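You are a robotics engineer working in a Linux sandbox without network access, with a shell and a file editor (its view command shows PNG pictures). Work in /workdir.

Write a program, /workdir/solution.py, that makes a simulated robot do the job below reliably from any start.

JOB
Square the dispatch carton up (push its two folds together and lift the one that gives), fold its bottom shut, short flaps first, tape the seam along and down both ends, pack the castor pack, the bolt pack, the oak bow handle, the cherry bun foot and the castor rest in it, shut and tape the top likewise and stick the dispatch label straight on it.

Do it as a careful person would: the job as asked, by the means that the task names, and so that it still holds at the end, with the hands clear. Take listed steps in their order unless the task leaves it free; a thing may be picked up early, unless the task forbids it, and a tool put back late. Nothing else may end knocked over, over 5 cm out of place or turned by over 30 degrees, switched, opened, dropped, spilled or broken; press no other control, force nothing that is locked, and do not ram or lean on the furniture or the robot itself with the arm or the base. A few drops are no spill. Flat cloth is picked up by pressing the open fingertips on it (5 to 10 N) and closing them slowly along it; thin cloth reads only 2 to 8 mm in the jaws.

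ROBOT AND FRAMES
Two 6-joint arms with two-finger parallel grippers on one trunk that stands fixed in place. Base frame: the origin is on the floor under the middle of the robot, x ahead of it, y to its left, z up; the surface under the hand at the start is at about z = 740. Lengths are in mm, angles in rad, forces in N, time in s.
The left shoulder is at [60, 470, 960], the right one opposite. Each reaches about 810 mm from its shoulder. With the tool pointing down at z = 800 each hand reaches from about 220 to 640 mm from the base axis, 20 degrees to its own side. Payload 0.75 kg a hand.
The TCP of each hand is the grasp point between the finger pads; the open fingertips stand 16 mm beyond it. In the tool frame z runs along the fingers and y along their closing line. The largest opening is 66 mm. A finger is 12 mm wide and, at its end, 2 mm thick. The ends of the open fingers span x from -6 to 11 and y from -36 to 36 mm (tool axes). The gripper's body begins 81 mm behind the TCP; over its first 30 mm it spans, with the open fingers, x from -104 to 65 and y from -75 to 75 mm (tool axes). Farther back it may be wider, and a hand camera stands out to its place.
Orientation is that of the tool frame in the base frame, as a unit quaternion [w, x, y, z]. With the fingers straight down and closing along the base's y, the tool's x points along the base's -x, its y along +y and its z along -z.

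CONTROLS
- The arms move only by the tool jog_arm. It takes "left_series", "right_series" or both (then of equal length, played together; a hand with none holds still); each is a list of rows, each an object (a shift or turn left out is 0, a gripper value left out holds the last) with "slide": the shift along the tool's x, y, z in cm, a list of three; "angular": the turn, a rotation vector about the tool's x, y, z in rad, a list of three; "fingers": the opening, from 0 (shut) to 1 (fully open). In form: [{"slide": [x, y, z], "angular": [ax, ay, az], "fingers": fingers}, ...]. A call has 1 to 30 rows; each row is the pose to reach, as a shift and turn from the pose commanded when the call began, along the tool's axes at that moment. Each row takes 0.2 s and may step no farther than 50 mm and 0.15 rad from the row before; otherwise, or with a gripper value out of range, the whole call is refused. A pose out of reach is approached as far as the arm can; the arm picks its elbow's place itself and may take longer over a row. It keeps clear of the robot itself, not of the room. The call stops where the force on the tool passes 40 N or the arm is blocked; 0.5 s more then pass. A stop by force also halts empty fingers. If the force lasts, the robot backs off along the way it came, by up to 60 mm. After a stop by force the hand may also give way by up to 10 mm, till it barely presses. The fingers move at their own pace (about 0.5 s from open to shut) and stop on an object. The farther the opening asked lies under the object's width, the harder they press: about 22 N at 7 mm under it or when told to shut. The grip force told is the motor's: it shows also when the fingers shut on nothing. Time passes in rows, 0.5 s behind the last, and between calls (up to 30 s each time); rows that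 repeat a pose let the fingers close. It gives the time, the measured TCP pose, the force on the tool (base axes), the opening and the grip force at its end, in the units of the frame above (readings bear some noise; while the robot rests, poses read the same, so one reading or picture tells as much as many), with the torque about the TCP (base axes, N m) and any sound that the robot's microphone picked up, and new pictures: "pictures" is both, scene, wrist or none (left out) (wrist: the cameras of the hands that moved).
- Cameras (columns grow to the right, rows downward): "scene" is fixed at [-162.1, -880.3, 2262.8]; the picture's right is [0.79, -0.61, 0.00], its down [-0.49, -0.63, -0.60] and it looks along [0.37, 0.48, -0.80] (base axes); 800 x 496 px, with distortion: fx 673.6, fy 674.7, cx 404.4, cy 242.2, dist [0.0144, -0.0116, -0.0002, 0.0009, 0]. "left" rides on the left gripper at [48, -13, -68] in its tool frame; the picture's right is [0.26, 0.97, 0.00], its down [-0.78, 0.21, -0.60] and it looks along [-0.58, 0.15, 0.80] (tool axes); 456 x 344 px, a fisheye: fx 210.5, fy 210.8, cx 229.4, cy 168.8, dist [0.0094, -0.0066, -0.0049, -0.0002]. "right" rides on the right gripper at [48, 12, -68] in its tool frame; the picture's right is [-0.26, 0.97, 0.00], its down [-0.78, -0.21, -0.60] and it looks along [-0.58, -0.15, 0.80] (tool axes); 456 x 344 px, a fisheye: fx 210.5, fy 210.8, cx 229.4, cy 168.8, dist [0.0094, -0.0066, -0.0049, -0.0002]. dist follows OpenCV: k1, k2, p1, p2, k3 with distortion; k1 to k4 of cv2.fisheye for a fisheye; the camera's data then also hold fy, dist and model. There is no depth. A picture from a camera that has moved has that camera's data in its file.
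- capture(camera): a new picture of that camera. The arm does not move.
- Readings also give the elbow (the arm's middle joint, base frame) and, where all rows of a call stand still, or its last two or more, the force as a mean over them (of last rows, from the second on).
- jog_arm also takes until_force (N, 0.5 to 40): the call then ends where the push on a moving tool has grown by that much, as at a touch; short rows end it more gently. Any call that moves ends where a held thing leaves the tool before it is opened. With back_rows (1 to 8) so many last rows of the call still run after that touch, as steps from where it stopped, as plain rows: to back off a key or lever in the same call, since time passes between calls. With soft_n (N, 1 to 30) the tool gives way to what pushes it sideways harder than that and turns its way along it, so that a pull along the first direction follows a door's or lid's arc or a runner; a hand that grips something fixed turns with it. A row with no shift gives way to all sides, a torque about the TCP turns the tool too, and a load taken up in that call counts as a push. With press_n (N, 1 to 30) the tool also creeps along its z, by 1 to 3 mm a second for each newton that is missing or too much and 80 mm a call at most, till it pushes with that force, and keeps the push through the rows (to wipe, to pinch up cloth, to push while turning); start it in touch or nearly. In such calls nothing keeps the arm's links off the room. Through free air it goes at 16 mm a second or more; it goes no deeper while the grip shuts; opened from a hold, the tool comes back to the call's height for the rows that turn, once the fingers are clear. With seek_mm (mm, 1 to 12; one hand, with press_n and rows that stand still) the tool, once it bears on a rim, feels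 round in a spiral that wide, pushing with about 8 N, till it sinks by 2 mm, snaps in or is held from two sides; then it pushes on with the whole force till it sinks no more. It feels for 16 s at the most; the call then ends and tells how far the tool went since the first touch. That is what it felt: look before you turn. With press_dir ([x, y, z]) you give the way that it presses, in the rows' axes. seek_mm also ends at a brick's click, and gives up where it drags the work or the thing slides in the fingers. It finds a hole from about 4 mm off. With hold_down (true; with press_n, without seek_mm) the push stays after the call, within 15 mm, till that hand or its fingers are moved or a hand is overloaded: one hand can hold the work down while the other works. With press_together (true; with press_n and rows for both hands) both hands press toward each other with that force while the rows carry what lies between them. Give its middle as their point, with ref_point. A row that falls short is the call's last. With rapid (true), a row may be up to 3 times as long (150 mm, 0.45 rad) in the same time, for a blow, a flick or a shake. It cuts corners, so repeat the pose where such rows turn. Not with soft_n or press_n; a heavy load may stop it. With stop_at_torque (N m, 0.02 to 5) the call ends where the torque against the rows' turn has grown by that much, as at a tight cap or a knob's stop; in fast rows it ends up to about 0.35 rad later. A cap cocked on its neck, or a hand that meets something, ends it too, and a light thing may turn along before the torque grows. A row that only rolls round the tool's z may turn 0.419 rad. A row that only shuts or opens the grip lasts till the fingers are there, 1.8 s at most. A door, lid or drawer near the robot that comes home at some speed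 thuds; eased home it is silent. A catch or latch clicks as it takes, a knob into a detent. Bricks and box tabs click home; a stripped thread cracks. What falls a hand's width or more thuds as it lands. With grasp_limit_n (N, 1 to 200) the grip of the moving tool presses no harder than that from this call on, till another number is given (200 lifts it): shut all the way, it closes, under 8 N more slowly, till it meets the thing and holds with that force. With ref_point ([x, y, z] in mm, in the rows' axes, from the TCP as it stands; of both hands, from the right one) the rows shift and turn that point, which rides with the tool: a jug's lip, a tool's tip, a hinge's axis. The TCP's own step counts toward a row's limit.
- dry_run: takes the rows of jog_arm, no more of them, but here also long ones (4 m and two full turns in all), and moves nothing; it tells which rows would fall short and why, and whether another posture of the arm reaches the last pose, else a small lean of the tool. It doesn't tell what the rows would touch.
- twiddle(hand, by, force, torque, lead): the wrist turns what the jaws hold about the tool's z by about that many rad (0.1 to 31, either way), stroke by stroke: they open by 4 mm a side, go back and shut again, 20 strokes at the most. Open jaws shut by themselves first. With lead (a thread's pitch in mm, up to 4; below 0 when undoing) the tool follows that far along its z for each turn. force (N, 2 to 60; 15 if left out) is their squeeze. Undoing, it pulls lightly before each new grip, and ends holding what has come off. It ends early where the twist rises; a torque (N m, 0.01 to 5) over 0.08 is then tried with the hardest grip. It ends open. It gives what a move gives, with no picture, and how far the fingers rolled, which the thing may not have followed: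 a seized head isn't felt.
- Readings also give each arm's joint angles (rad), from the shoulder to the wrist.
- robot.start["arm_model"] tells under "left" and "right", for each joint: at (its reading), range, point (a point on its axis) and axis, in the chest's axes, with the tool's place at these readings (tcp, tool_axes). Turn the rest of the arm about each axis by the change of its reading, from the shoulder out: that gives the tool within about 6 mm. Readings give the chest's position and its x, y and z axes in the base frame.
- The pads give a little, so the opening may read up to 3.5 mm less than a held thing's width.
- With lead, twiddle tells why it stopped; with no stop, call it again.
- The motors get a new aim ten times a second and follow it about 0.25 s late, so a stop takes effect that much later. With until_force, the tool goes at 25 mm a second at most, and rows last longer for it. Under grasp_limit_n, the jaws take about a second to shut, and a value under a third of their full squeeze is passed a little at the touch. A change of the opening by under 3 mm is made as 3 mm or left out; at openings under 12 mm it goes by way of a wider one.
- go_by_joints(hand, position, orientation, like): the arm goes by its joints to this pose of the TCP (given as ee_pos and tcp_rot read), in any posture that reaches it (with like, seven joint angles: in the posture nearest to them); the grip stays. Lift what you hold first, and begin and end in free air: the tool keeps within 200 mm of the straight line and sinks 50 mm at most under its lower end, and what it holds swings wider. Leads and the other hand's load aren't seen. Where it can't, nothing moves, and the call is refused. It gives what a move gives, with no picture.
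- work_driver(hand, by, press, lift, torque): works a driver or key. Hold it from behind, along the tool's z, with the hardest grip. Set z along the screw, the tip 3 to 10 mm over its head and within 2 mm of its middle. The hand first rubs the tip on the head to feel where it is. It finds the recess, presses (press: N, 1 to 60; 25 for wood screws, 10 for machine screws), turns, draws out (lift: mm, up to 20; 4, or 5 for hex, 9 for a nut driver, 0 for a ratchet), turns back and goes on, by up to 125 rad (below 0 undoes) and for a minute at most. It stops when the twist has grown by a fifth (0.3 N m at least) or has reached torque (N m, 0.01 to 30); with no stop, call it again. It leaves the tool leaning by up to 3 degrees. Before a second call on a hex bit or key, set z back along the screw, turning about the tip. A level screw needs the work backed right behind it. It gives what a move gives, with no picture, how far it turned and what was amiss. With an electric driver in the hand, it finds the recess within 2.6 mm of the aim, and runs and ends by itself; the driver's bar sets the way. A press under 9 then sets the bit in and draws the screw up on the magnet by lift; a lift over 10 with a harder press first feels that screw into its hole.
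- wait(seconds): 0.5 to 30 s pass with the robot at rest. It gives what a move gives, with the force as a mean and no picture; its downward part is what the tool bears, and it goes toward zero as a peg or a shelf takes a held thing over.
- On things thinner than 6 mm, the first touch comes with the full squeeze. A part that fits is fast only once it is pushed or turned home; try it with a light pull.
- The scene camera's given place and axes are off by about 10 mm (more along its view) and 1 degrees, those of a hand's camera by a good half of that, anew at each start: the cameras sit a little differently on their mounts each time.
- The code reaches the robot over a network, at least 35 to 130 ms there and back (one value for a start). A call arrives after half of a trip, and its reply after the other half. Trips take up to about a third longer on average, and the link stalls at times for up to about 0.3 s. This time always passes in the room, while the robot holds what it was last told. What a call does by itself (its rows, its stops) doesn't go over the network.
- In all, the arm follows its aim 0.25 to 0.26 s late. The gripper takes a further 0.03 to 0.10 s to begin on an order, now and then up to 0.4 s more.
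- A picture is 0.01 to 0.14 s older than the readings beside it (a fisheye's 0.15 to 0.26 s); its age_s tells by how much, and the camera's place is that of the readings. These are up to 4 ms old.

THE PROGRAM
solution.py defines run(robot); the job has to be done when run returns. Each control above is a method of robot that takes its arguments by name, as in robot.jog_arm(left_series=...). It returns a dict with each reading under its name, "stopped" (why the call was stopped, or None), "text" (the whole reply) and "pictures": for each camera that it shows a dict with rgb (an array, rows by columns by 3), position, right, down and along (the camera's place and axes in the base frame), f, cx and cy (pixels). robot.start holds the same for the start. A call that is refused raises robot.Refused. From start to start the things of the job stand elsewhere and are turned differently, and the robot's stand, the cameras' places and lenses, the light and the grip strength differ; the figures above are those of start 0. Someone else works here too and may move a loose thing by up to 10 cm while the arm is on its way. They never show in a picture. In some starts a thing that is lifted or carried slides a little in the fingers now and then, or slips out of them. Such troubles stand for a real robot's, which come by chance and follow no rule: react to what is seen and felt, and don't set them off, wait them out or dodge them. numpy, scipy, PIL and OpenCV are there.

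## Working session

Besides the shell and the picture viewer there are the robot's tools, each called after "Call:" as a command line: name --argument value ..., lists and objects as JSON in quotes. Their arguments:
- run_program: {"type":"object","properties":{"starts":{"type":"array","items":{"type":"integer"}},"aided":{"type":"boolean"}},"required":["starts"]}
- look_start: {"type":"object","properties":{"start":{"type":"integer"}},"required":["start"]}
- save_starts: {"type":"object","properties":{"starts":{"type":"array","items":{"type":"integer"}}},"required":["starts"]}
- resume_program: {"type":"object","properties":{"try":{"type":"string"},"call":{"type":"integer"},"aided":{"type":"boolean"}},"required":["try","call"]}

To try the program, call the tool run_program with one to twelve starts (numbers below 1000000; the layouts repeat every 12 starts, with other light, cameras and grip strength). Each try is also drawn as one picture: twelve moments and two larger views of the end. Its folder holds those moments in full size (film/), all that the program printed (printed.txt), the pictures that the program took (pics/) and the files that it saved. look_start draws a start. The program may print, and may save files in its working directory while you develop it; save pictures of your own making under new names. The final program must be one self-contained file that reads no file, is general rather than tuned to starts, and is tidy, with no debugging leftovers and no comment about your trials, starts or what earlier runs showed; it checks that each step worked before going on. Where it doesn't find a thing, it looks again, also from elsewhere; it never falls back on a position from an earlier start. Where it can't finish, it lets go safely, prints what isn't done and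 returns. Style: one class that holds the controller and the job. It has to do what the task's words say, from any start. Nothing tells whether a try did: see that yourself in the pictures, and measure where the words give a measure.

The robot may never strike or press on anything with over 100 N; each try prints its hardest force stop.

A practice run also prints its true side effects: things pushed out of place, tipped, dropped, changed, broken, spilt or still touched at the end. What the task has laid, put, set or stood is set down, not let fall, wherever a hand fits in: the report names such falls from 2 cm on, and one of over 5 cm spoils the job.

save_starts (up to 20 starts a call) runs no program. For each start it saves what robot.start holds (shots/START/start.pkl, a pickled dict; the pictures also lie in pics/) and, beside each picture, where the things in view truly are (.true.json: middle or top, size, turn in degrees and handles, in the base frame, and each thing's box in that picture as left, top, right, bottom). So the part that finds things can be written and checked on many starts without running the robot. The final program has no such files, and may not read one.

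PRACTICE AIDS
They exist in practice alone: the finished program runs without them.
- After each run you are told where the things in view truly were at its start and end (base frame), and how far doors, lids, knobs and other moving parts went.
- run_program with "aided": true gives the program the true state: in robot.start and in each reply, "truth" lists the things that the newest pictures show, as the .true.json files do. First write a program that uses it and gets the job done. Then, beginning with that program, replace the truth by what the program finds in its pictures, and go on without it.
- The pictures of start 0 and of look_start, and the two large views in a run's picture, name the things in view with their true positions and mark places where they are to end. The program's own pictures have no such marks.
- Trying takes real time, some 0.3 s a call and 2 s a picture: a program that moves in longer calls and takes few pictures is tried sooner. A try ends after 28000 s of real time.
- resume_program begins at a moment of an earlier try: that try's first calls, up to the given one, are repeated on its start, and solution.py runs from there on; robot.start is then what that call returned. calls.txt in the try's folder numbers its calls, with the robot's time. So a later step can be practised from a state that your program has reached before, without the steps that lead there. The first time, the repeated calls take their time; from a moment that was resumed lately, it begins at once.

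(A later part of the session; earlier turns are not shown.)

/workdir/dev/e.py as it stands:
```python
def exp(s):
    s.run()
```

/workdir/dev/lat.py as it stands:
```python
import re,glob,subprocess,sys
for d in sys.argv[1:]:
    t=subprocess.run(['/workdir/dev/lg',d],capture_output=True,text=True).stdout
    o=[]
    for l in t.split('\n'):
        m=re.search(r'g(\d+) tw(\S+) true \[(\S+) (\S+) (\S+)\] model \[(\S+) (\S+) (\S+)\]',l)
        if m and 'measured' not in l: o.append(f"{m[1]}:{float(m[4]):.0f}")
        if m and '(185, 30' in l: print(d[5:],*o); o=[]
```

```bash
cd /workdir; sed -i 's/q0\\.\[0-6\]/q0\\.[0-5]/' dev/sum; dev/sum runs/076_start* | cut -c1-200; python3 dev/lat.py runs/076_*
```

```text
== runs/076_start18: The carton is packed, taped and labelled.
 fit 99 [420.5 -82.6 131.9 0.7] q0.46 err [-7 3.9 -1.1] [-2.7 -3.8 1.9] [1.5 3.4 2 ]
 fit 149 [421.7 -84 134.2 -3.6] q0.51 err [-6.3 4.5 1.2] [-1.1 -0.3 -0.6] [-1.2 2.5 -0.3] [3.1 -6.7 0.7]
248 castor rest pc [0, -60, 24] y-2 t0 | pb [-7, 5, 21] y-4 t3 | ho [1, 54, 15] y-5 t90 | fc [5, 0, 54] y-47 t3 | rc [67, 1, 17] y1 t0
 fit 288 [421.1 -81 135.3 -0.3] q0.50 err [-4.9 3 1.3] [-0.3 -1 -0 ] [0.9 0.8 -0.4]
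 fit 338 [421.6 -81.8 135.8 1.1] q0.55 err [-4.9 3.2 1.8] [-1.8 -0.4 -1.2] [-0.1 2.8 -0.8] [2.5 -3.8 -0 ]
real 1158 s, sim 706 s
== runs/076_start21: The carton is packed, taped and labelled.
 fit 60 [423.5 -15.5 89.5 -2.6] q0.32 err [26 -7 -3.5] [-2.5 -0.4 -1.2] [4.1 0.8 3 ]
 fit 149 [424.8 -78.3 137.8 -2.9] q0.55 err [-8.2 -1.3 0.8] [-1.7 -0.5 -1.6] [0.5 3.5 -1.5] [-0.2 -2.8 -0.5]
 !! the castor rest was not gripped properly
271 castor rest pc [4, -60, 24] y1 t0 | pb [-5, 2, 21] y-5 t3 | ho [7, 58, 22] y-2 t0 | fc [1, -2, 54] y-50 t3 | rc [68, 1, 17] y-75 t0
 fit 311 [421.2 -80.2 133.8 -0.6] q0.48 err [-7.3 -2.7 -0.2] [-0.2 -0.5 0.1] [0.7 0.4 -0.3]
 fit 361 [423.2 -79.5 134.4 -0.7] q0.46 err [-5.8 -2 0.4] [-0.1 -2.2 -1.1] [-0.4 3.8 -0.9] [-1.2 -1.8 -0.2]
real 1287 s, sim 759 s
== runs/076_start22: The carton is packed, taped and labelled.
 fit 60 [428.5 -18.6 90.3 -3.4] q0.38 err [38.5 -11.6 -0.7] [-0.1 -0.2 -0.5] [0.5 0.7 1.2]
 fit 149 [416.1 -86.1 135.8 0.4] q0.41 err [-1.9 -4.1 1.8] [-1.5 0.5 -4.1] [3.3 1.8 -2 ] [0.1 -3.9 -1.5]
 >> 198 stopped in row 1 (left hand): the force on the tool passed its limit at 44 N (the readings are from after the stop); the commanded pose is now the mea
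 !! a move ended early: stopped in row 1 (left hand): the force on the tool passed its limit at 44 N (the readings are from after the stop); the commanded pose is now the measured one
256 castor rest pc [2, -63, 24] y0 t0 | pb [-9, 3, 21] y-1 t3 | ho [-1, 57, 15] y4 t90 | fc [0, 1, 54] y31 t3 | rc [63, -3, 17] y28 t0
 fit 296 [418.5 -81.4 135.1 1.2] q0.46 err [1 -5.4 0.1] [-0.2 -0.7 0.2] [0.8 0.7 0 ]
 fit 346 [417.5 -79.2 134.4 3.1] q0.46 err [-1 -2.2 -0.6] [-2.8 -0.4 -1.6] [1.7 0.4 0.8] [1.2 -4.6 1.2]
real 1181 s, sim 727 s
== runs/076_start23: Stopped because the tape gun was not found. Not done: tape the bottom, stand it upright, pack it, fold its top shut, tape the top, label it.
 MOVED 46 carton [451.0, -78.0, 742.0] [446.0, -89.0, 742.0]
 !! bare
 >> 170 stopped in row 25 (right hand): the held thing left the tool; the commanded pose is now the measured one
 !! lay_tape a move ended early: stopped in row 25 (right hand): the held thing left the tool; the commanded pose is now the measured one
 MOVED 171 red tape gun [560.0, -355.0, 971.0] [733.0, -443.0, 789.0]
 !! lay_tape the tape gun was not found
 !! lay_tape the tape gun was not found
 !! lay_tape the tape gun was not found
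Traceback run:1773 g:1916 seal:1720 insist:733 lay_tape:1699 return_gun:1712 take_gun:1280 find_gun:1270 find_thing:1267 Trouble('the tape gun was not found')
real 721 s, sim 390 s
== runs/076_start25: The carton is packed, taped and labelled.
 fit 65 [429.1 -21.1 88.5 -4.2] q0.37 err [40.1 -8.6 -1.5] [-2.2 -1.8 -0.9] [5.4 6 4.8]
 fit 104 [421.8 -83.8 133 2.9] q0.50 err [2.3 2.2 -1 ] [-2.7 -3.1 1.7] [1.7 1.4 1.3]
 fit 154 [419.8 -86.2 135.3 -0.5] q0.50 err [1.3 2.8 1.3] [-2.8 -0.2 -1.7] [8.2 -4.2 -1.2] [-2.4 -5.5 -0.8]
 fit 154 [419.5 -85.7 135 -0.7] q0.37 err [1 3.3 1 ] [-1 -0 -0.6] [2.9 1.3 -1 ] [-1.9 -6 -0.7]
 !! the castor pack was not gripped properly
262 castor rest pc [3, -63, 24] y-0 t0 | pb [-8, -2, 21] y-0 t3 | ho [4, 57, 22] y1 t0 | fc [2, -3, 54] y-70 t3 | rc [66, -4, 17] y69 t0
 fit 302 [418.6 -87.2 134.6 1 ] q0.45 err [3.1 -0.2 0.6] [-0.4 -1.5 0.2] [0.7 1.3 -0 ]
 >> 343 stopped in row 9 (right hand): the held thing left the tool; the commanded pose is now the measured one
 !! return_gun a move ended early: stopped in row 9 (right hand): the held thing left the tool; the commanded pose is now the measured one
 fit 373 [418.3 -91.8 133.8 0.9] q0.45 err [0.8 -1.8 -0.2] [-3.1 -2.1 -1.9] [2.8 5.1 0.9] [-1.8 0.3 0.9]
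 !! bare
 fit 426 [421.4 -94.5 136.9 2 ] q0.49 err [1.4 -0 1.9] [-3.5 -0.2 -3.6] [11.9 -7 -2.5] [-1.4 -4.1 -1.8]
 fit 426 [421.4 -94.5 136.9 2 ] q0.49 err [1.4 -0 1.9] [-3.5 -0.2 -3.6] [11.9 -7 -2.5] [-1.4 -4.1 -1.8]
real 1497 s, sim 863 s
== runs/076_start27: The carton is packed, taped and labelled.
 fit 149 [418.3 -81 134.4 0.3] q0.48 err [-1.7 1 -1.6] [0.9 1 0.7] [2.9 -0.6 0.7] [0.6 -3.2 1.3]
 item 184 castor p [657.1 288.8 26 ] q0.58 err [10.1 2.8] 1.0
242 castor rest pc [10, -62, 23] y0 t3 | pb [-6, 2, 21] y0 t3 | ho [6, 60, 22] y2 t0 | fc [1, 2, 54] y-55 t3 | rc [65, 4, 17] y69 t0
 fit 282 [419.8 -80 134.9 0.5] q0.46 err [-1.2 -0.5 -0.1] [-0.4 1.1 0 ] [0.1 -1 -0.1]
 fit 332 [420.9 -83.7 135.2 2.6] q0.56 err [-2.1 -1.7 0.2] [0.9 0.6 -0.8] [12.7 -11.2 -1.2] [-0.7 0 0.2]
 fit 332 [422 -83.5 134.4 2.3] q0.47 err [-1 -1.5 -0.6] [1.7 0.5 0.6] [1.9 1.7 0.8] [-1.4 -0.6 1 ]
real 1187 s, sim 698 s
== runs/076_start28: Stopped because a move ended early: stopped in row 6 (right hand): the held thing left the tool; the commanded pose is now the measured one. Not done: tape the bottom, stand it up
 fit 60 [416.6 -26.4 89.3 -8.1] q0.31 err [19.6 -19.9 -3.7] [-0.1 -0.3 -0.1] [21.7 3.7 4.3]
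 fit 99 [414 -88.1 131.3 1.3] q0.49 err [-9.5 -5.6 -1.7] [-2.7 -3.1 1.8] [1.8 1.8 1.5]
 !! lay_tape the tape gun sits badly in the hand
 !! lay_tape the tape gun sits badly in the hand
 !! lay_tape the tape gun sits badly in the hand
 >> 193 stopped in row 6 (right hand): the held thing left the tool; the commanded pose is now the measured one
 !! lay_tape a move ended early: stopped in row 6 (right hand): the held thing left the tool; the commanded pose is now the measured one
Traceback run:1773 g:1916 seal:1720 insist:733 lay_tape:1701 take_gun:1300 move:632 play:1908 play:604 Trouble('a move ended early: stopped in row 6 (right hand): the held thing left the tool; the com
real 544 s, sim 330 s
== runs/076_start29: The carton is packed, taped and labelled.
 fit 149 [422 -84 135 0.9] q0.56 err [-1 -1.5 1 ] [-1.3 -0.3 -0.6] [0.8 2.2 -1.2] [0.8 -0.2 0.1]
248 castor rest pc [-2, -60, 24] y-1 t0 | pb [-7, 0, 21] y-2 t3 | ho [2, 57, 22] y-1 t0 | fc [4, -1, 54] y-67 t3 | rc [66, -2, 17] y-48 t0
 fit 288 [420 -84.4 134.1 1.5] q0.46 err [-2.5 -2.4 0.1] [-0.1 -0.3 0.2] [0.6 0.1 -0.4]
 fit 338 [423 -86 134.7 2.3] q0.52 err [-0.5 -2 0.7] [-3.4 -0.9 -1.8] [0.1 2.2 -1 ] [0.9 -0.4 -0.1]
real 1201 s, sim 744 s
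076_start18 55:2 56:3 56:-0 58:3 58:-1 58:5 59:5 59:4 60:6 60:5
076_start18 55:0 56:-1 56:-3 58:4 58:2 58:4 59:6 59:6 59:4 60:6
076_start21 54:1 54:0 55:-3 56:2 57:-2 58:-0 58:3 60:3 60:-0 59:-1
076_start21 54:-1 54:-3 54:-4 56:4 56:-5 56:1 57:4 57:2 58:-1 57:-1
076_start22 54:-2 55:-2 56:-5 57:2 57:-5 57:1 57:9 56:-3 57:-5 57:1
076_start22 54:0 54:-1 55:-3 55:-0 55:-6 55:-1 55:3 56:4 57:1 56:2
076_start23 56:2 56:1 56:-5 56:4 57:-1 57:6 57:7 57:7 57:3 56:6
076_start25 56:2 56:-1 56:-7 56:2 57:-1 57:1 58:3 57:-2 57:-4 57:-3
076_start25 55:-3 56:-1 55:-6 56:0 57:-1 56:1 57:3 59:5 59:3 59:5
076_start25 55:-0 55:-0 55:-5 57:1 56:-3 56:-3 57:-0 58:1 58:0 58:0
076_start27 56:-3 56:-5 56:-7 57:1 58:-6 58:-5 58:-3 57:-8 57:-10 57:-10
076_start27 56:-3 56:-3 56:-5 57:-1 57:-6 58:-1 57:0 58:0 58:-3 58:1
076_start29 55:-5 55:-8 55:-10 57:2 56:-4 57:-1 57:2 56:-4 56:-7 56:-3
076_start29 55:0 55:-2 55:-5 56:-1 57:-3 57:-0 57:1 57:1 57:-3 57:-0
```

```bash
cd /workdir; ls; ls dev; wc -l dev/p?.py dev/e0.py dev/e.py dev/zdev.py; ls runs | tail -20
```

```text
__pycache__
dev
pics
runs
shots
solution.py
start0
L
core.py
e.py
e0.py
e1.py
e_dry.py
e_full.py
e_gun.py
e_run.py
e_tape.py
ed.py
end.py
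film.py
fit1.py
fit2.py
fitk.py
guns.pkl
last.py
lat.py
lay.py
lg
lib.py
mall
mk.sh
mock.py
mont.py
moves.py
p0.py
p1.py
p2.py
p3.py
p4.py
p5.py
p6.py
p7.py
p8.py
rec.py
resume.txt
scan.py
sum
tgun.py
tsurvey.py
vlib.py
zdev.py
  438 dev/p0.py
  327 dev/p1.py
  179 dev/p2.py
  146 dev/p3.py
  155 dev/p4.py
  183 dev/p5.py
  180 dev/p6.py
   81 dev/p7.py
   89 dev/p8.py
   27 dev/e0.py
    2 dev/e.py
  116 dev/zdev.py
 1923 total
072_start15
072_start17
072_start19
073_start12
073_start14
073_start16
073_start20
074_start12
074_start14
074_start16
074_start20
075_start0
076_start18
076_start21
076_start22
076_start23
076_start25
076_start27
076_start28
076_start29
```

```bash
cd /workdir; cat dev/p0.py
```

```text
"""Square up, tape, pack, close and label a dispatch carton with two soft arms."""
from contextlib import suppress
from typing import NamedTuple

import cv2
import numpy as np
from scipy.ndimage import gaussian_filter, map_coordinates
from scipy.optimize import least_squares
from scipy.spatial.transform import Rotation


# ---------------------------------------------------------------- geometry (mm, degrees)

def vec(*a):
    return np.array(a, float)


def norm(v):
    return float(np.linalg.norm(v))


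def unit(v):
    return np.asarray(v, float) / norm(v)


def sind(d):
    return np.sin(np.radians(d))


def cosd(d):
    return np.cos(np.radians(d))


def wrap(a, period=360.0):
    return (a + period / 2) % period - period / 2


def heading(v):
    return float(np.degrees(np.arctan2(v[1], v[0])))


def rot(v):
    """Rotation matrix of a rotation vector in radians."""
    return cv2.Rodrigues(np.asarray(v, float))[0]


def rotvec(R):
    return Rotation.from_matrix(R).as_rotvec()


def Rx(d):
    return rot([np.radians(d), 0, 0])


def Ry(d):
    return rot([0, np.radians(d), 0])


def Rz(d):
    return rot([0, 0, np.radians(d)])


def axes(z, y):
    """Orientation with this z axis and its y axis as near to y as can be."""
    z = unit(z)
    y = unit(y - z * np.dot(y, z))
    return np.column_stack([np.cross(y, z), y, z])


X, Y, Z = np.eye(3)
DOWN = axes(-Z, Y)
TABLE = 740.0


def leaning(head, lean, roll=0):
    """Tool tipped from straight down toward a heading; at roll 0 its camera is underneath."""
    return Rz(head) @ Ry(-lean) @ DOWN @ Rz(roll)


# ---------------------------------------------------------------- the arms

HANDS = ("left", "right")
SIDE = {"left": 1, "right": -1}
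UPPER_ARM, FOREARM, HAND, ELBOW_BEND, TIP = 305.9, 300.0, 200.0, 0.1965, 16.0
FULL_OPEN = 66.0
JOINT_LOW = vec(-3.054, -1.815, 0.3, -3.054, -1.833, -3.054)
JOINT_HIGH = vec(3.054, 1.222, 3.107, 3.054, 2.199, 3.054)
STIFFNESS = vec(72, 250, 227, 70, 160, 22)                  # N m / rad
FRICTION = np.radians([0.25, 0.6, 0.58, 0.25, 0.18, 0.4])   # lag behind the command
SAG = np.radians([0, 0.13, 0.15, 0.85, 0.5, 0])             # per N m of own weight
FLEX = np.radians([0, 0, 0, 1.1, 0.5, 0])                   # per N m, unseen by the motors
HAND_OUTLINE = np.array([(x, y * s, z) for s in (-1, 1) for x, y, z in (
    (0, 36, 16), (0, 45, -35), (0, 75, -81), (0, 75, -115), (-104, 25, -81), (-104, 25, -125),
    (65, 25, -65), (65, 25, -110), (0, 35, -200))], float)


def shoulder(hand):
    return vec(60, 470 * SIDE[hand], 960)


def forward(hand, q):
    """TCP, tool axes, Jacobian (m, rad) and the joint torques of the arm's own weight."""
    s, base = -SIDE[hand], shoulder(hand)
    waist = rot([0, 0, s * q[0]])
    elbow = base + waist @ rot([0, q[1] + ELBOW_BEND, 0])[:, 2] * UPPER_ARM
    fore = waist @ rot([0, q[1] + q[2], 0])
    wrist = elbow + fore[:, 2] * FOREARM
    rolled = fore @ rot([0, 0, s * q[3]])
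    bent = rolled @ rot([0, q[4], 0])
    R = bent @ rot([0, 0, s * q[5]])
    p = wrist + HAND * R[:, 2]
    axis = np.array([s * Z, waist[:, 1], waist[:, 1], s * fore[:, 2], rolled[:, 1], s * R[:, 2]])
    pivot = np.array([base, base, elbow, wrist, wrist, wrist])
    lever = np.cross(axis, p - pivot) / 1000
    weight = np.zeros(6)
    for newton, place, n in ((8, (base + elbow) / 2, 2), (9, (elbow + wrist) / 2, 3),
                             (9, wrist + 70 * R[:, 2], 6)):
        arm = (place - pivot[:n]) / 1000
        weight[:n] -= newton * (axis[:n, 0] * arm[:, 1] - axis[:n, 1] * arm[:, 0])
    return p, R, np.hstack([lever, axis]).T, weight


def inverse(hand, p, R):
    """Joint angles of both wrist postures; none when the pose is out of reach."""
    s = -SIDE[hand]
    w = p - HAND * R[:, 2] - shoulder(hand)
    d = norm(w)
    if not 60 < d < UPPER_ARM + FOREARM - 0.5:
        return []
    yaw, pitch = np.arctan2(w[1], w[0]), np.arctan2(np.hypot(w[0], w[1]), w[2])
    a = pitch - np.arccos((UPPER_ARM ** 2 + d * d - FOREARM ** 2) / (2 * UPPER_ARM * d))
    b = pitch + np.arccos((FOREARM ** 2 + d * d - UPPER_ARM ** 2) / (2 * FOREARM * d))
    M = (rot([0, 0, yaw]) @ rot([0, b, 0])).T @ R
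    bend = np.arccos(np.clip(M[2, 2], -1, 1))
    roll, spin = np.arctan2(M[1, 2], M[0, 2]), np.arctan2(M[2, 1], -M[2, 0])
    return [vec(s * yaw, a - ELBOW_BEND, b - a + ELBOW_BEND, s * wrap(roll + k, 2 * np.pi),
                sign * bend, s * wrap(spin + k, 2 * np.pi)) for sign, k in ((1, 0), (-1, np.pi))]


def joint_margin(q):
    return float(np.min(np.minimum(q - JOINT_LOW, JOINT_HIGH - q)))


def gap(points, place, bulk):
    """How far points stay from a block on the table: half length, half width and height."""
    return np.max(np.abs((points - vec(*place[:2], TABLE)) @ Rz(place[2])) - bulk, 1).min()


def at_tip(p, R, *rest):
    """Waypoint that puts the fingertips, not the TCP, at p."""
    return (p - TIP * R[:, 2], R, *rest)


# ---------------------------------------------------------------- pictures

def project(cam, points):
    """Pixels of points in a fisheye picture; cam holds the lens, the place p and the axes R."""
    c = (np.asarray(points, float) - cam["p"]) @ cam["R"]
    r = np.hypot(c[..., 0], c[..., 1]) + 1e-9
    t = np.minimum(np.arctan2(r, c[..., 2]), 1.5)
    k, t2 = cam["dist"], t * t
    s = np.where(t < 1.3, t * (1 + t2 * (k[0] + t2 * (k[1] + t2 * (k[2] + t2 * k[3])))), 2 * t) / r
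    return np.stack([cam["f"] * s * c[..., 0] + cam["cx"], cam["fy"] * s * c[..., 1] + cam["cy"]], -1)


def sample(image, uv, order=1):
    return map_coordinates(image, [uv[..., 1], uv[..., 0]], order=order, cval=0)


def edge_points(edges, spacing):
    """Points, directions and outward normals along edges (from, to, outward)."""
    rows = []
    for a, b, out in edges:
        n = max(2, round(norm(b - a) / spacing))
        rows += [(a + (b - a) * (k + 0.5) / n, unit(b - a), out) for k in range(n)]
    return tuple(np.array(rows).transpose(1, 0, 2))


def edge_normals(cam, P, T, N):
    u = project(cam, P)
    t = project(cam, P + T) - u
    n = np.stack([-t[..., 1], t[..., 0]], -1) / (np.linalg.norm(t, axis=-1, keepdims=True) + 1e-9)
    return u, n * np.sign(((project(cam, P + N) - u) * n).sum(-1, keepdims=True))


def find_edges(cam, image, mask, P, T, N, reach, least=12):
    """Where the image falls off most steeply, within reach pixels across each edge point."""
    u, n = edge_normals(cam, P, T, N)
    s = np.arange(-reach - 1.5, reach + 1.6, 0.5)
    uv = u[:, None] + s[None, :, None] * n[:, None]
    v, m = sample(image, uv), sample(mask, uv, 0) > 0
    fall = (v[:, :-4] - v[:, 4:]) * (m[:, :-4] & m[:, 4:])
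    s = s[2:-2]
    k = np.clip((fall * (1 - 0.3 * (s / reach) ** 2)).argmax(1), 1, len(s) - 2)
    a, b, c = (fall[np.arange(len(k)), k + d] for d in (-1, 0, 1))
    shift = s[k] + np.clip(0.25 * (a - c) / np.minimum(a - 2 * b + c, -1e-6), -0.5, 0.5)
    seen = m[:, m.shape[1] // 2]
    return u + shift[:, None] * n, n, seen & (b > least) & (a > 0) & (c > 0), seen


def fill(cam, solids, grow=0):
    """Mask of convex solids, each given by its corners."""
    mask = np.zeros(cam["rgb"].shape[:2], np.uint8)
    k = np.linspace(0, 1, 5)[:, None, None, None]
    for corners in solids:
        corners = np.asarray(corners, float)
        uv = project(cam, corners[None, None] * k + corners[None, :, None] * (1 - k)).reshape(-1, 2)
        cv2.fillConvexPoly(mask, cv2.convexHull(np.round(uv * 8).astype(np.int32)), 1, shift=3)
    return cv2.dilate(mask, np.ones((2 * grow + 1,) * 2, np.uint8)) > 0


def nudged(cam, x):
    """The camera shifted by x[:3] mm and turned by x[3:] mrad."""
    return dict(cam, p=cam["p"] + x[:3], R=rot(x[3:] / 1000) @ cam["R"])


def grid(*ranges):
    return np.stack(np.meshgrid(*ranges, indexing="ij"), -1).reshape(-1, len(ranges))


def contrast(cam, image, mask, P, T, N, step):
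    """Mean fall of the image across edge points; P may hold many guesses at once."""
    u, n = edge_normals(cam, P, T, N)
    a, b = u - step * n, u + step * n
    return ((sample(image, a) - sample(image, b)) * sample(mask, a, 0) * sample(mask, b, 0)).mean(-1)


def resect(cam, image, mask, model, reaches, spread):
    """Camera pose that lays a model's edges on the picture, its information matrix, and the
    share of the edge points in view that agree."""
    P, T, N = model
    x = np.zeros(6)
    for reach in reaches:
        U, n, ok, seen = find_edges(nudged(cam, x), image, mask, P, T, N, reach)
        fit = least_squares(
            lambda x: np.r_[((project(nudged(cam, x), P[ok]) - U[ok]) * n[ok]).sum(1), x / spread * reach / 6],
            x, loss="cauchy", f_scale=reach / 5, max_nfev=15)
        x = fit.x
    J = fit.jac[:-6]
    return nudged(cam, x), J.T @ J, np.sum(np.abs(fit.fun[:-6]) < 1) / max(seen.sum(), 40)


def tinted(rgb, tint, blur=0.6):
    """A picture's channels mixed so that one colour stands out."""
    return gaussian_filter(rgb @ vec(*tint), blur)


def outline(cam, solids, spacing):
    """Points on the silhouette of convex solids: the weights that mix the solids' corners into
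    them, their directions and their outward normals."""
    def seen(points):
        local = (points - cam["p"]) @ facing
        return local[:, :2] / np.maximum(local[:, 2:], 1)

    corners, first, hulls, rows = np.vstack(solids), 0, [], []
    facing = axes(corners.mean(0) - cam["p"], cam["R"][:, 1])
    for solid in solids:
        hull = first + cv2.convexHull(seen(solid).astype(np.float32), returnPoints=False)[:, 0]
        first += len(solid)
        ring = seen(corners[hull])
        out = (np.roll(ring, -1, 0) - ring) @ [[0, -1], [1, 0]]
        out /= np.linalg.norm(out, axis=1, keepdims=True) + 1e-9
        hulls.append((out, (out * ring).sum(1)))
        ahead = spacing / 2
        for a, b, normal in zip(hull, np.roll(hull, -1), out):
            length = norm(corners[b] - corners[a])
            marks = np.arange(ahead, length, spacing)
            rows += [(a, b, mark / length, *normal) for mark in marks]
            ahead += len(marks) * spacing - length
    rows = np.array(rows)
    A, B = np.eye(first)[rows[:, :2].astype(int).T]
    W, N = A + rows[:, 2:3] * (B - A), rows[:, 3:] @ facing[:, :2].T
    free = np.all([(seen(W @ corners + N * step) @ out.T > limit).any(1)
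                   for out, limit in hulls for step in (0.2, 5)], 0)
    T = (B - A) @ corners
    return W[free], (T / np.linalg.norm(T, axis=1, keepdims=True))[free], N[free]


def search(cams, model, x, tint, span, turns):
    """Shift and turn a model (x begins with x, y and turn) till its silhouette roughly fits."""
    shifts = grid(*[np.linspace(-span, span, 13)] * 2, [0])
    images = [tinted(cam["rgb"], tint, 1 + span / 40) for cam in cams]
    best = []
    for turn in turns:
        solids, score = model(x + turn * np.eye(len(x))[2]), 0
        for cam, image in zip(cams, images):
            W, T, N = outline(cam, solids, 6 + span / 5)
            score += contrast(cam, np.minimum(image, 110), cam["mask"], W @ np.vstack(solids) + shifts[:, None],
                              T, N, 2 + span / 15)
        best.append((score.max(), *shifts[score.argmax(), :2], turn))
    return x + np.r_[max(best)[1:], np.zeros(len(x) - 3)]


def fit(cams, model, x, tint, spread, reaches=(8, 4, 3), spacing=7):
    """Parameters that lay a model's silhouette on the pictures, and the share that agrees."""
    images, start = [tinted(cam["rgb"], tint) for cam in cams], x
    for reach in reaches:
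        solids, found, count = model(x), [], 0
        for cam, image in zip(cams, images):
            W, T, N = outline(cam, solids, spacing)
            U, n, ok, seen = find_edges(cam, image, cam["mask"], W @ np.vstack(solids), T, N, reach)
            found.append((cam, W[ok], U[ok], n[ok]))
            count += max(seen.sum(), len(W) / 3)

        def misses(x, found=found):
            corners = np.vstack(model(x))
            return np.concatenate([((project(cam, W @ corners) - U) * n).sum(1) for cam, W, U, n in found])

        x = least_squares(lambda x: np.r_[misses(x), (x - start) / spread], x, loss="cauchy",
                          f_scale=reach / 3, max_nfev=10).x
    slack = [1.2 + 1.5 * cam["f"] / np.linalg.norm(W @ np.vstack(solids) - cam["p"], axis=1) for cam, W, _, _ in found]
    return x, np.sum(np.abs(misses(x)) < np.concatenate(slack)) / count


# ---------------------------------------------------------------- the things

LENGTH, WIDTH, HEIGHT, FLAP, BOARD = 240.0, 170.0, 101.0, 85.0, 3.5
REACH = 136.0                       # from the walls' middle to the edge of a straight flap
CENTRE_HEIGHT = {0: 53.0, 90: 88.5, 180: REACH, 270: 88.5}      # by the roll about the seam
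TAN, RED = (1, 0, -1), (1, -1.5, 0)
VIEWS = ((320, 170, 1130, 0), (300, 170, 1010, -70), (340, 120, 1030, -50), (470, 260, 1020, 5),
         (430, 290, 960, 10), (460, 280, 1000, 85), (290, 240, 1150, 105))     # eye and heading
MIDDLE = vec(390, -10, 90)          # x, y and heading of the seam where the carton is turned over
BENCH = vec(425, -75, 135)          # where it is taped
DESK = vec(417, -69, 135)           # and where it is labelled


def block(a, b, c):
    return grid([-a / 2, a / 2], [-b / 2, b / 2], [0, c])


def lathe(*rings):
    return np.array([(r * cosd(a), r * sind(a), z) for r, z in rings for a in range(0, 360, 15)])


def lying(shape, x, height=TABLE):
    return [solid @ Rz(x[2]).T + vec(x[0], x[1], height) for solid in shape]


class Item(NamedTuple):
    """A thing to pack: its solids, its colour, its width in the fingers, its place in the carton
    (along, across, up from the floor), and the hand's lean that keeps it between the short flaps."""
    name: str
    shape: list
    tint: tuple
    grip: float
    place: tuple
    lean: float = 12

    @property
    def size(self):
        return np.ptp(np.vstack(self.shape), axis=0)

    @property
    def round(self):
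        return self.size[0] < 1.2 * self.size[1]


# Tall things stay in the middle, since the short flaps dip into both ends when they are creased.
ITEMS = (Item("castor pack", [block(85, 45, 34)], (-0.7, 1.4, -0.7), 44, (0, -60, 0)),
         Item("bolt pack", [block(75, 48, 30)], (-1, 0, 1), 47, (-6, 2, 0)),
         Item("oak bow handle", [block(110, 14, 12) + 18 * Z, *(block(16, 16, 18) + s * X for s in (-40, 40))],
              TAN, 14, (0, 56, 0)),
         Item("cherry bun foot", [lathe((20, 0), (27, 10), (27, 20), (22, 38))], (1.3, -2, 0.7), 53, (0, 0, 30)),
         Item("castor rest", [lathe((25, 0), (24, 19))], (0.25, 0.25, 0), 48, (68, 0, 0), -15))
FLOOR = 7.5

# The tape gun about the place where it is gripped: ahead, toward the roll's side, and across.
GUN = [lathe((53.8, -22), (53.8, 28.5)) + vec(75, 26, 0), block(127, 19, 34) + vec(-49.5, 0, -17)]
HUB, ROLLER, HANDLE = lathe((38, 20), (38, 21)) + vec(78, 28, 0), vec(180, -33, 0), 22.0
GUN_OUTLINE = np.array([(u, v, w) for u, v in ((191, -44), (75, 79), (130, 27), (20, 27), (-115, 0))
                        for w in (-29, 29)], float)
LABEL, LABEL_HEIGHT, WHITE = vec(114, 76), 815.0, (0, 0, 0.5)
PINCH, LABEL_ACROSS = 14.0, 43.0    # how far the fingers reach onto it, and its place beside the seam


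def gun_solids(x):
    return lying(GUN, x, TABLE + 29)


def label_solids(x):
    return lying([block(*LABEL, 0.5)], x, LABEL_HEIGHT)


def finger_edges():
    edges = []
    for s in (-1, 1):
        edges += [(vec(-1, 33 * s, 16), vec(7, 33 * s, 16), Z)] * 4
        edges += [(vec(-3, 33 * s, 16), vec(-12, 33 * s, -34), -X),
                  (vec(8, 35 * s, 16), vec(20, 46 * s, -34), vec(1, s, 0))]
    return edge_points(edges, 2.6)


def finger_solids(opening):
    rings = [(17, -4, 9, 3), (-40, -14, 24, 17), (-52, -16, 28, 40), (-85, -20, 28, 40)]
    return [[(x, s * (opening / 2 + y), z) for z, x0, x1, thick in pair for x in (x0, x1) for y in (0, thick)]
            for s in (-1, 1) for pair in zip(rings, rings[1:])]


def flat_edges():
    """Outline of the flat carton about the middle of the wall that it lies on."""
    edges = [(vec(-45, 120, 3.5), vec(45, 120, 3.5), Y), (vec(-45, -290, 12), vec(45, -290, 12), -Y)]
    for s in (-1, 1):
        edges += [(vec(136 * s, -285, 13.5), vec(136 * s, -55, 13.5), s * X),
                  (vec(136 * s, -42, 3.5), vec(136 * s, 115, 3.5), s * X),
                  (vec(55 * s, 118, 3.5), vec(131 * s, 118, 3.5), Y),
                  (vec(55 * s, -288, 13.5), vec(131 * s, -288, 13.5), -Y)]
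    return edge_points(edges, 7)


def flat_solids(x):
    """The carton on its front wall: x, y, turn and the angle to which its end walls have risen."""
    rise = vec(-WIDTH * cosd(x[3]), WIDTH * sind(x[3]))
    section = ((119, 0), (119, 7), (-119, 0), rise + (-119, 0), rise + (-119, 7), rise + (119, 7))
    return lying([np.array([(a, *point) for a in (-REACH, REACH) for point in section])], x)


def carton(x, roll, bends):
    """Solids of the opened carton. x holds x, y, the seam's heading and the angle by which it is
    racked; bends holds the angles of the short and long flaps, of the bottom and of the top."""
    solids = [block(LENGTH + 2 * BOARD, WIDTH + 2 * BOARD, HEIGHT) - HEIGHT / 2 * Z]
    for end, (short, long) in zip((-1, 1), bends):
        flaps = (block(BOARD, WIDTH - 4, FLAP) @ Ry(short) + vec((LENGTH + BOARD) / 2, 0, 47),
                 block(LENGTH - 4, BOARD, FLAP) @ Rx(-long) + vec(0, (WIDTH + BOARD) / 2, 51))
        solids += [flap * (side, side, end) for flap in flaps for side in (-1, 1)]
    shape = Rz(x[2]) @ Rx(roll) @ (np.eye(3) + sind(x[3]) * np.outer(X, Y))
    return [solid @ shape.T + vec(x[0], x[1], TABLE + CENTRE_HEIGHT[roll]) for solid in solids]


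def placed(model, p, R):
    P, T, N = model
    return P @ R.T + p, T @ R.T, N @ R.T


class Trouble(Exception):
    """A step could not be done."""
```

```bash
cd /workdir; cat dev/p1.py
```

```text
class CartonJob:
    """The controller of both arms and the job that they do."""

    def __init__(self, robot):
        self.robot = robot
        self.now = dict(robot.start)
        self.offset = {h: np.zeros(6) for h in HANDS}     # joint zeros, rad
        self.mount = {h: np.zeros(6) for h in HANDS}      # camera mount errors, mm and mrad
        self.lead = {h: np.zeros(6) for h in HANDS}       # friction that is being made up for
        self.trim = {h: np.zeros(6) for h in HANDS}
        self.load = {h: None for h in HANDS}              # weight in N and its place in the tool
        self.carried = {h: [] for h in HANDS}             # outline of the load, in the tool
        self.contact = {h: np.zeros(3) for h in HANDS}    # where in the tool a push acts
        self.box = vec(440, -40, 90)                      # x, y and heading of the carton's seam
        self.rack = 0.0                                   # by how much it is out of square
        self.roll = None                                  # about the seam; 0 is upright, None flat
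        self.bends = np.zeros((2, 2))                     # bottom and top: short and long flaps
        self.former = None                                # roll and bends before an unchecked step
        self.flat = None                                  # the carton's pose while it is flat
        self.gun = self.gun_grip = self.gun_rest = None   # its roller in the tool, its slip, its place
        self.label_roll = 0                               # of the hand that holds the label
        self.label_laid = False
        self.spots = {}                                   # where the items were last seen
        self.heard = []                                   # the sounds so far
        self.lens, self.sent, self.plan, self.goal = {}, {}, {}, {}
        for h in HANDS:
            self.lens[h] = self.as_view(h, robot.start["pictures"][h])
            self.take_as_is(h)
        self.init_job()

    # ------------------------------------------------------------ readings

    def read_pose(self, h):
        w, x, y, z = self.now[h + "_tcp_rot"]
        return vec(*self.now[h + "_ee_pos"]), Rotation.from_quat([x, y, z, w]).as_matrix()

    def read_joints(self, h):
        told = np.delete(vec(*self.now[h + "_joint angles"]), 2)
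        return self.nearest(h, *self.read_pose(h), told, strict=False)

    def joints(self, h):
        q = self.read_joints(h)
        return q + self.offset[h] + FLEX * forward(h, q)[3]

    def pose(self, h):
        """Where the TCP truly is."""
        return forward(h, self.joints(h))[:2]

    def tip(self, h):
        p, R = self.pose(h)
        return p + TIP * R[:, 2]

    def width(self, h):
        return float(self.now[h + "_grip_width"])

    def force(self, h):
        return vec(*self.now[h + "_force"])

    def holds(self, h):
        return len(self.carried[h]) > 0

    def forget_load(self, h):
        self.load[h], self.carried[h], self.contact[h] = None, [], np.zeros(3)

    def on_box(self, point):
        """A point in the standing carton's frame: along the seam, across it and over the rim."""
        return Rz(-self.box[2]) @ (point - vec(*self.box[:2], TABLE + self.rim))

    @property
    def rim(self):
        """Height of the standing carton's upper flaps when they are shut."""
        return CENTRE_HEIGHT[self.roll] + 51

    @property
    def upper(self):
        """Which end of the standing carton is up: 0 the bottom, 1 the top."""
        return int(self.roll == 0)

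    @property
    def solids(self):
        return carton(np.r_[self.box, self.rack], self.roll, self.bends)

    @property
    def bulk(self):
        """Half length, half width and height of the room that the carton takes."""
        if self.roll is None:
            return np.zeros(3)
        return np.abs((np.vstack(self.solids) - vec(*self.box[:2], TABLE)) @ Rz(self.box[2])).max(0)

    # ------------------------------------------------------------ motion

    @staticmethod
    def nearest(h, p, R, q, strict=True):
        found = [q + wrap(k - q, 2 * np.pi) for k in inverse(h, p, R)]
        if found:
            return min(found, key=lambda k: np.abs(k - q).sum())
        if strict:
            raise Trouble(f"the {h} hand cannot reach {np.round(p)}")
        return q

    def take_as_is(self, h):
        """After a stop the robot holds the measured pose: plan on from there."""
        q = self.read_joints(h)
        self.sent[h] = forward(h, q - SAG * forward(h, q)[3])[:2]
        self.plan[h] = self.joints(h)
        opening = self.goal[h][2] if h in self.goal else FULL_OPEN
        self.goal[h] = (*self.pose(h), opening, np.zeros(3))
        self.lead[h] = np.zeros(6)

    def command(self, h, q, push):
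        """The pose to ask for so that the soft joints come to q and the tool pushes so."""
        _, R, J, weight = forward(h, q)
        self.lead[h] = np.clip(self.lead[h] + 3 * (q - self.plan[h]), -FRICTION, FRICTION)
        self.plan[h] = q
        wrench = np.r_[push, np.cross(R @ self.contact[h], push) / 1000]
        if self.load[h]:
            newton, place = self.load[h]
            wrench = wrench + newton * np.r_[Z, np.cross(R @ place, Z) / 1000]
        q = q - self.offset[h] - (FLEX + SAG) * weight + J.T @ wrench / STIFFNESS
        q = np.clip(q + self.lead[h] + self.trim[h], JOINT_LOW + 0.02, JOINT_HIGH - 0.02)
        return forward(h, q)[:2]

    def call(self, name, **args):
        try:
            reply = getattr(self.robot, name)(**args)
        except self.robot.Refused as refusal:
            raise Trouble(f"a move was refused: {refusal}") from refusal
        self.now.update(reply)
        self.heard += (reply.get("heard") or "").split(", ")
        return reply

    def play(self, paths, hold=0, **options):
        """Run rows (p, R, opening, push) of true poses."""
        count = max(len(path) for path in paths.values()) + hold
        solved = {}
        for h, path in paths.items():
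            q, solved[h] = self.plan[h], []
            for way in path + path[-1:] * (count - len(path)):
                q = self.nearest(h, way[0], way[1], q)
                if joint_margin(q - self.offset[h]) < -0.03:
                    raise Trouble(f"the {h} arm cannot turn far enough at {np.round(way[0])}")
                solved[h].append((q, way))
        rows = {h: [] for h in paths}
        last = {h: self.sent[h] for h in paths}
        for k in range(count):
            poses = {h: self.command(h, solved[h][k][0], solved[h][k][1][3]) for h in paths}
            n = max(self.steps(last[h], poses[h], 49, 0.148) for h in paths)
            for h in paths:
                self.goal[h] = solved[h][k][1]
                rows[h] += [(*self.between(last[h], poses[h], (i + 1) / n), self.goal[h][2])
                            for i in range(n)]
            last = poses
        for k in range(0, len(next(iter(rows.values()))), 30):
            series = {}
            for h in paths:
                p0, R0 = self.sent[h]
                series[h + "_series"] = [
                    {"slide": (R0.T @ (p - p0) / 10).tolist(), "angular": rotvec(R0.T @ R).tolist(),
                     "fingers": float(np.clip(g / FULL_OPEN, 0, 1))} for p, R, g in rows[h][k:k + 30]]
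            reply = self.call("jog_arm", **series, **options)
            for h in paths:
                self.sent[h] = rows[h][k:k + 30][-1][:2]
            if reply["stopped"] or "out of reach" in reply["text"]:
                for h in paths:
                    self.take_as_is(h)
                raise Trouble(f"a move ended early: {reply['stopped'] or 'the arm fell short'}")
        for h in paths:
            self.plan[h] = self.nearest(h, *self.goal[h][:2], self.joints(h))

    @staticmethod
    def steps(a, b, shift, turn):
        return max(1, int(np.ceil(max(norm(b[0] - a[0]) / shift, norm(rotvec(b[1] @ a[1].T)) / turn))))

    @staticmethod
    def between(a, b, k):
        return a[0] + k * (b[0] - a[0]), rot(k * rotvec(b[1] @ a[1].T)) @ a[1]

    def move(self, ways, step=36, **options):
        """Straight lines through waypoints (p, R, opening, push); the hands keep in step.
        An opening that is left out stays as it is, a push that is left out is none."""
        paths, last = {h: [] for h in ways}, {h: self.goal[h] for h in ways}
        for k in range(max(len(w) for w in ways.values())):
            ahead = {}
            for h, w in ways.items():
                p, R, g, push = (*w[min(k, len(w) - 1)], None, None)[:4]
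                ahead[h] = (vec(*p), R, last[h][2] if g is None else g,
                            np.zeros(3) if push is None else vec(*push))
            n = max(max(self.steps(last[h], ahead[h], step, min(0.12, step / 150)),
                        int(norm(ahead[h][3] - last[h][3]) * 2 / step)) for h in ways)
            for h, (_, _, g, push) in ahead.items():
                paths[h] += [(*self.between(last[h], ahead[h], i / n), g,
                              last[h][3] + (push - last[h][3]) * i / n) for i in range(1, n + 1)]
            last = ahead
        return self.play(paths, **options)

    def give(self, h, way, direction):
        """By how many mm a newton along a direction pushes the hand from a pose."""
        J = forward(h, self.nearest(h, *way[:2], self.plan[h], strict=False))[2][:3]
        return 1000 * norm(J / STIFFNESS @ J.T @ direction)

    def make_up(self, h, along=(1, 1, 0)):
        """Add what the hand has fallen short of its goal to all further commands."""
        miss = (self.goal[h][0] - self.pose(h)[0]) * along / 1000
        self.trim[h] += np.linalg.lstsq(forward(h, self.plan[h])[2], np.r_[miss, 0, 0, 0], rcond=0.02)[0]

    def posture(self, h, ways):
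        """How well the arm can run through poses, the joint angles to begin with, and how far
        the joints then stay from their limits."""
        best, route = (-10.0, None, -9.0), ways[:1]
        for a, b in zip(ways, ways[1:]):
            n = self.steps(a, b, 60, 0.2)
            route += [self.between(a, b, k / n) for k in range(1, n + 1)]
        for first in inverse(h, *ways[0][:2]):
            q, margin = first, 0.25
            for way in route:
                reached = self.nearest(h, way[0], way[1], q, strict=False)
                margin, q = min(margin, joint_margin(reached - self.offset[h]) - 9 * (reached is q)), reached
            merit = margin - 0.3 * (margin < 0) - 0.03 * np.abs(first - self.plan[h]).max() - 0.02 * abs(first[3])
            best = max(best, (merit, first, margin), key=lambda b: b[0])
        return best

    def clearance(self, h, postures):
        """How far a hand and what it carries stay from the carton and the things on the table."""
        shape = np.vstack([HAND_OUTLINE, *self.carried[h]])
        points = np.vstack([p + shape @ R.T for p, R, _, _ in (forward(h, q) for q in postures)])
        return min(gap(points, self.box, self.bulk), points[:, 2].min() - TABLE - 65)

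    def swing(self, ways, hold=0, tries=3):
        """Go through free air, along lines of the joints that arch over what is in the way,
        to each hand's first waypoint, in the posture that suits the further ones."""
        arcs, n = {}, 1
        for h, way in ways.items():
            start, end = self.plan[h], self.posture(h, way)[1]
            if end is None or joint_margin(end - self.offset[h]) < -0.03:
                raise Trouble(f"the {h} hand cannot reach {np.round(way[0][0])}")
            wanted = min(25, self.clearance(h, (start, end)) - 3)
            for arch in np.arange(0, 0.61, 0.1):
                def arc(k, start=start, end=end, arch=arch):
                    return start + (end - start) * k - vec(0, arch, 0, 0, 0, 0) * np.sin(np.pi * k)
                if self.clearance(h, map(arc, np.linspace(0, 1, 16))) > wanted:
                    break
            probe = [forward(h, arc(k / 8)) for k in range(9)]
            n = max(n, int(np.abs(end - start).max() / 0.2) + 1,
                    *(-(-self.steps(a, b, 44 / 20, 0.135 / 20) * 8 // 20) for a, b in zip(probe, probe[1:])))
            arcs[h] = arc, (*way[0], self.goal[h][2])[2]
        try:
            self.play({h: [(*forward(h, arc(k / n))[:2], opening, np.zeros(3)) for k in range(1, n + 1)]
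                       for h, (arc, opening) in arcs.items()}, hold)
        except Trouble:
            # Rows can stall where a wrist is straight; a joint move gets through there.
            if not tries or self.now["stopped"] or min(abs(self.plan[h][4]) for h in ways) > 0.25:
                raise
            for h, (arc, _) in arcs.items():
                self.jump(h, self.plan[h], arc(1)[4])
            self.swing(ways, hold, tries - 1)

    def jump(self, h, q, side=0):
        """The robot's own joint move, which also makes the commanded pose known. A wrist that is
        nearly straight is bent, to the given side."""
        if abs(q[4]) < 0.25:
            q = np.r_[q[:4], np.copysign(0.3, side or q[4]), q[5]]
        p, R = self.command(h, q, np.zeros(3))
        x, y, z, w = Rotation.from_matrix(R).as_quat().tolist()
        reply = self.call("go_by_joints", hand=h, position=p.tolist(), orientation=[w, x, y, z],
                          like=np.insert(q, 2, 0).tolist())
        self.sent[h], self.goal[h] = (p, R), (*forward(h, q)[:2], self.goal[h][2], np.zeros(3))
        if reply["stopped"]:
            self.take_as_is(h)

    def draw_back(self):
        """Raise both hands out of whatever they are at."""
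        for _ in range(3):
            paths = {}
            for h in HANDS:
                self.trim[h] = np.zeros(6)
                self.plan[h] = q = self.joints(h)
                paths[h] = [(*forward(h, q)[:2], self.goal[h][2], np.zeros(3))] * 2
                while paths[h][-1][0][2] < 1090 and len(paths[h]) < 30:
                    p, R, *rest = paths[h][-1]
                    up = self.nearest(h, p + 20 * Z, R, q, strict=False)
                    straight = joint_margin(up) > 0.05 and 0 < np.abs(up - q).max() < 0.2
                    q = up if straight else q - vec(0, 0.05, 0, 0, 0, 0)
                    paths[h].append((*forward(h, q)[:2], *rest))
            with suppress(Trouble):
                self.play(paths)
                break
        for h in HANDS:
            with suppress(Trouble):
                self.jump(h, self.joints(h))

    def insist(self, step, *args, tries=3):
        """Do a step; where it goes wrong, draw back and begin it anew."""
        for left in reversed(range(tries)):
            try:
                return step(*args)
            except Trouble as trouble:
                self.P('  !!', step.__name__, trouble)
                self.draw_back()
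                if not left:
                    raise
                self.find_box()

    def grip(self, openings, rows=3, **options):
        return self.play({h: [(*self.goal[h][:2], g, self.goal[h][3])] * rows
                          for h, g in openings.items()}, **options)

    # ------------------------------------------------------------ cameras

    def as_view(self, h, picture):
        p, R = self.read_pose(h)
        view = {k: picture[k] for k in ("rgb", "f", "fy", "cx", "cy", "dist")}
        looks = np.array([picture["right"], picture["down"], picture["along"]], float).T
        u, _, w = np.linalg.svd(R.T @ looks)
        q = self.read_joints(h)
        view.update(hand=h, q=q + FLEX * forward(h, q)[3], opening=self.width(h),
                    seat=(R.T @ (vec(*picture["position"]) - p), u @ w))
        return view

    def look(self, h):
        return self.as_view(h, self.call("capture", camera=h)["pictures"][h])

    def view_pose(self, h, target, eye, head, up=10):
        """Tool pose that has the camera at eye, with target a little over the picture's middle
        and the picture's lower edge toward the heading."""
        place, looks = self.lens[h]["seat"]
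        R = axes(target - eye, Rz(head) @ X) @ Rx(-up) @ looks.T
        return eye - R @ place, R
```

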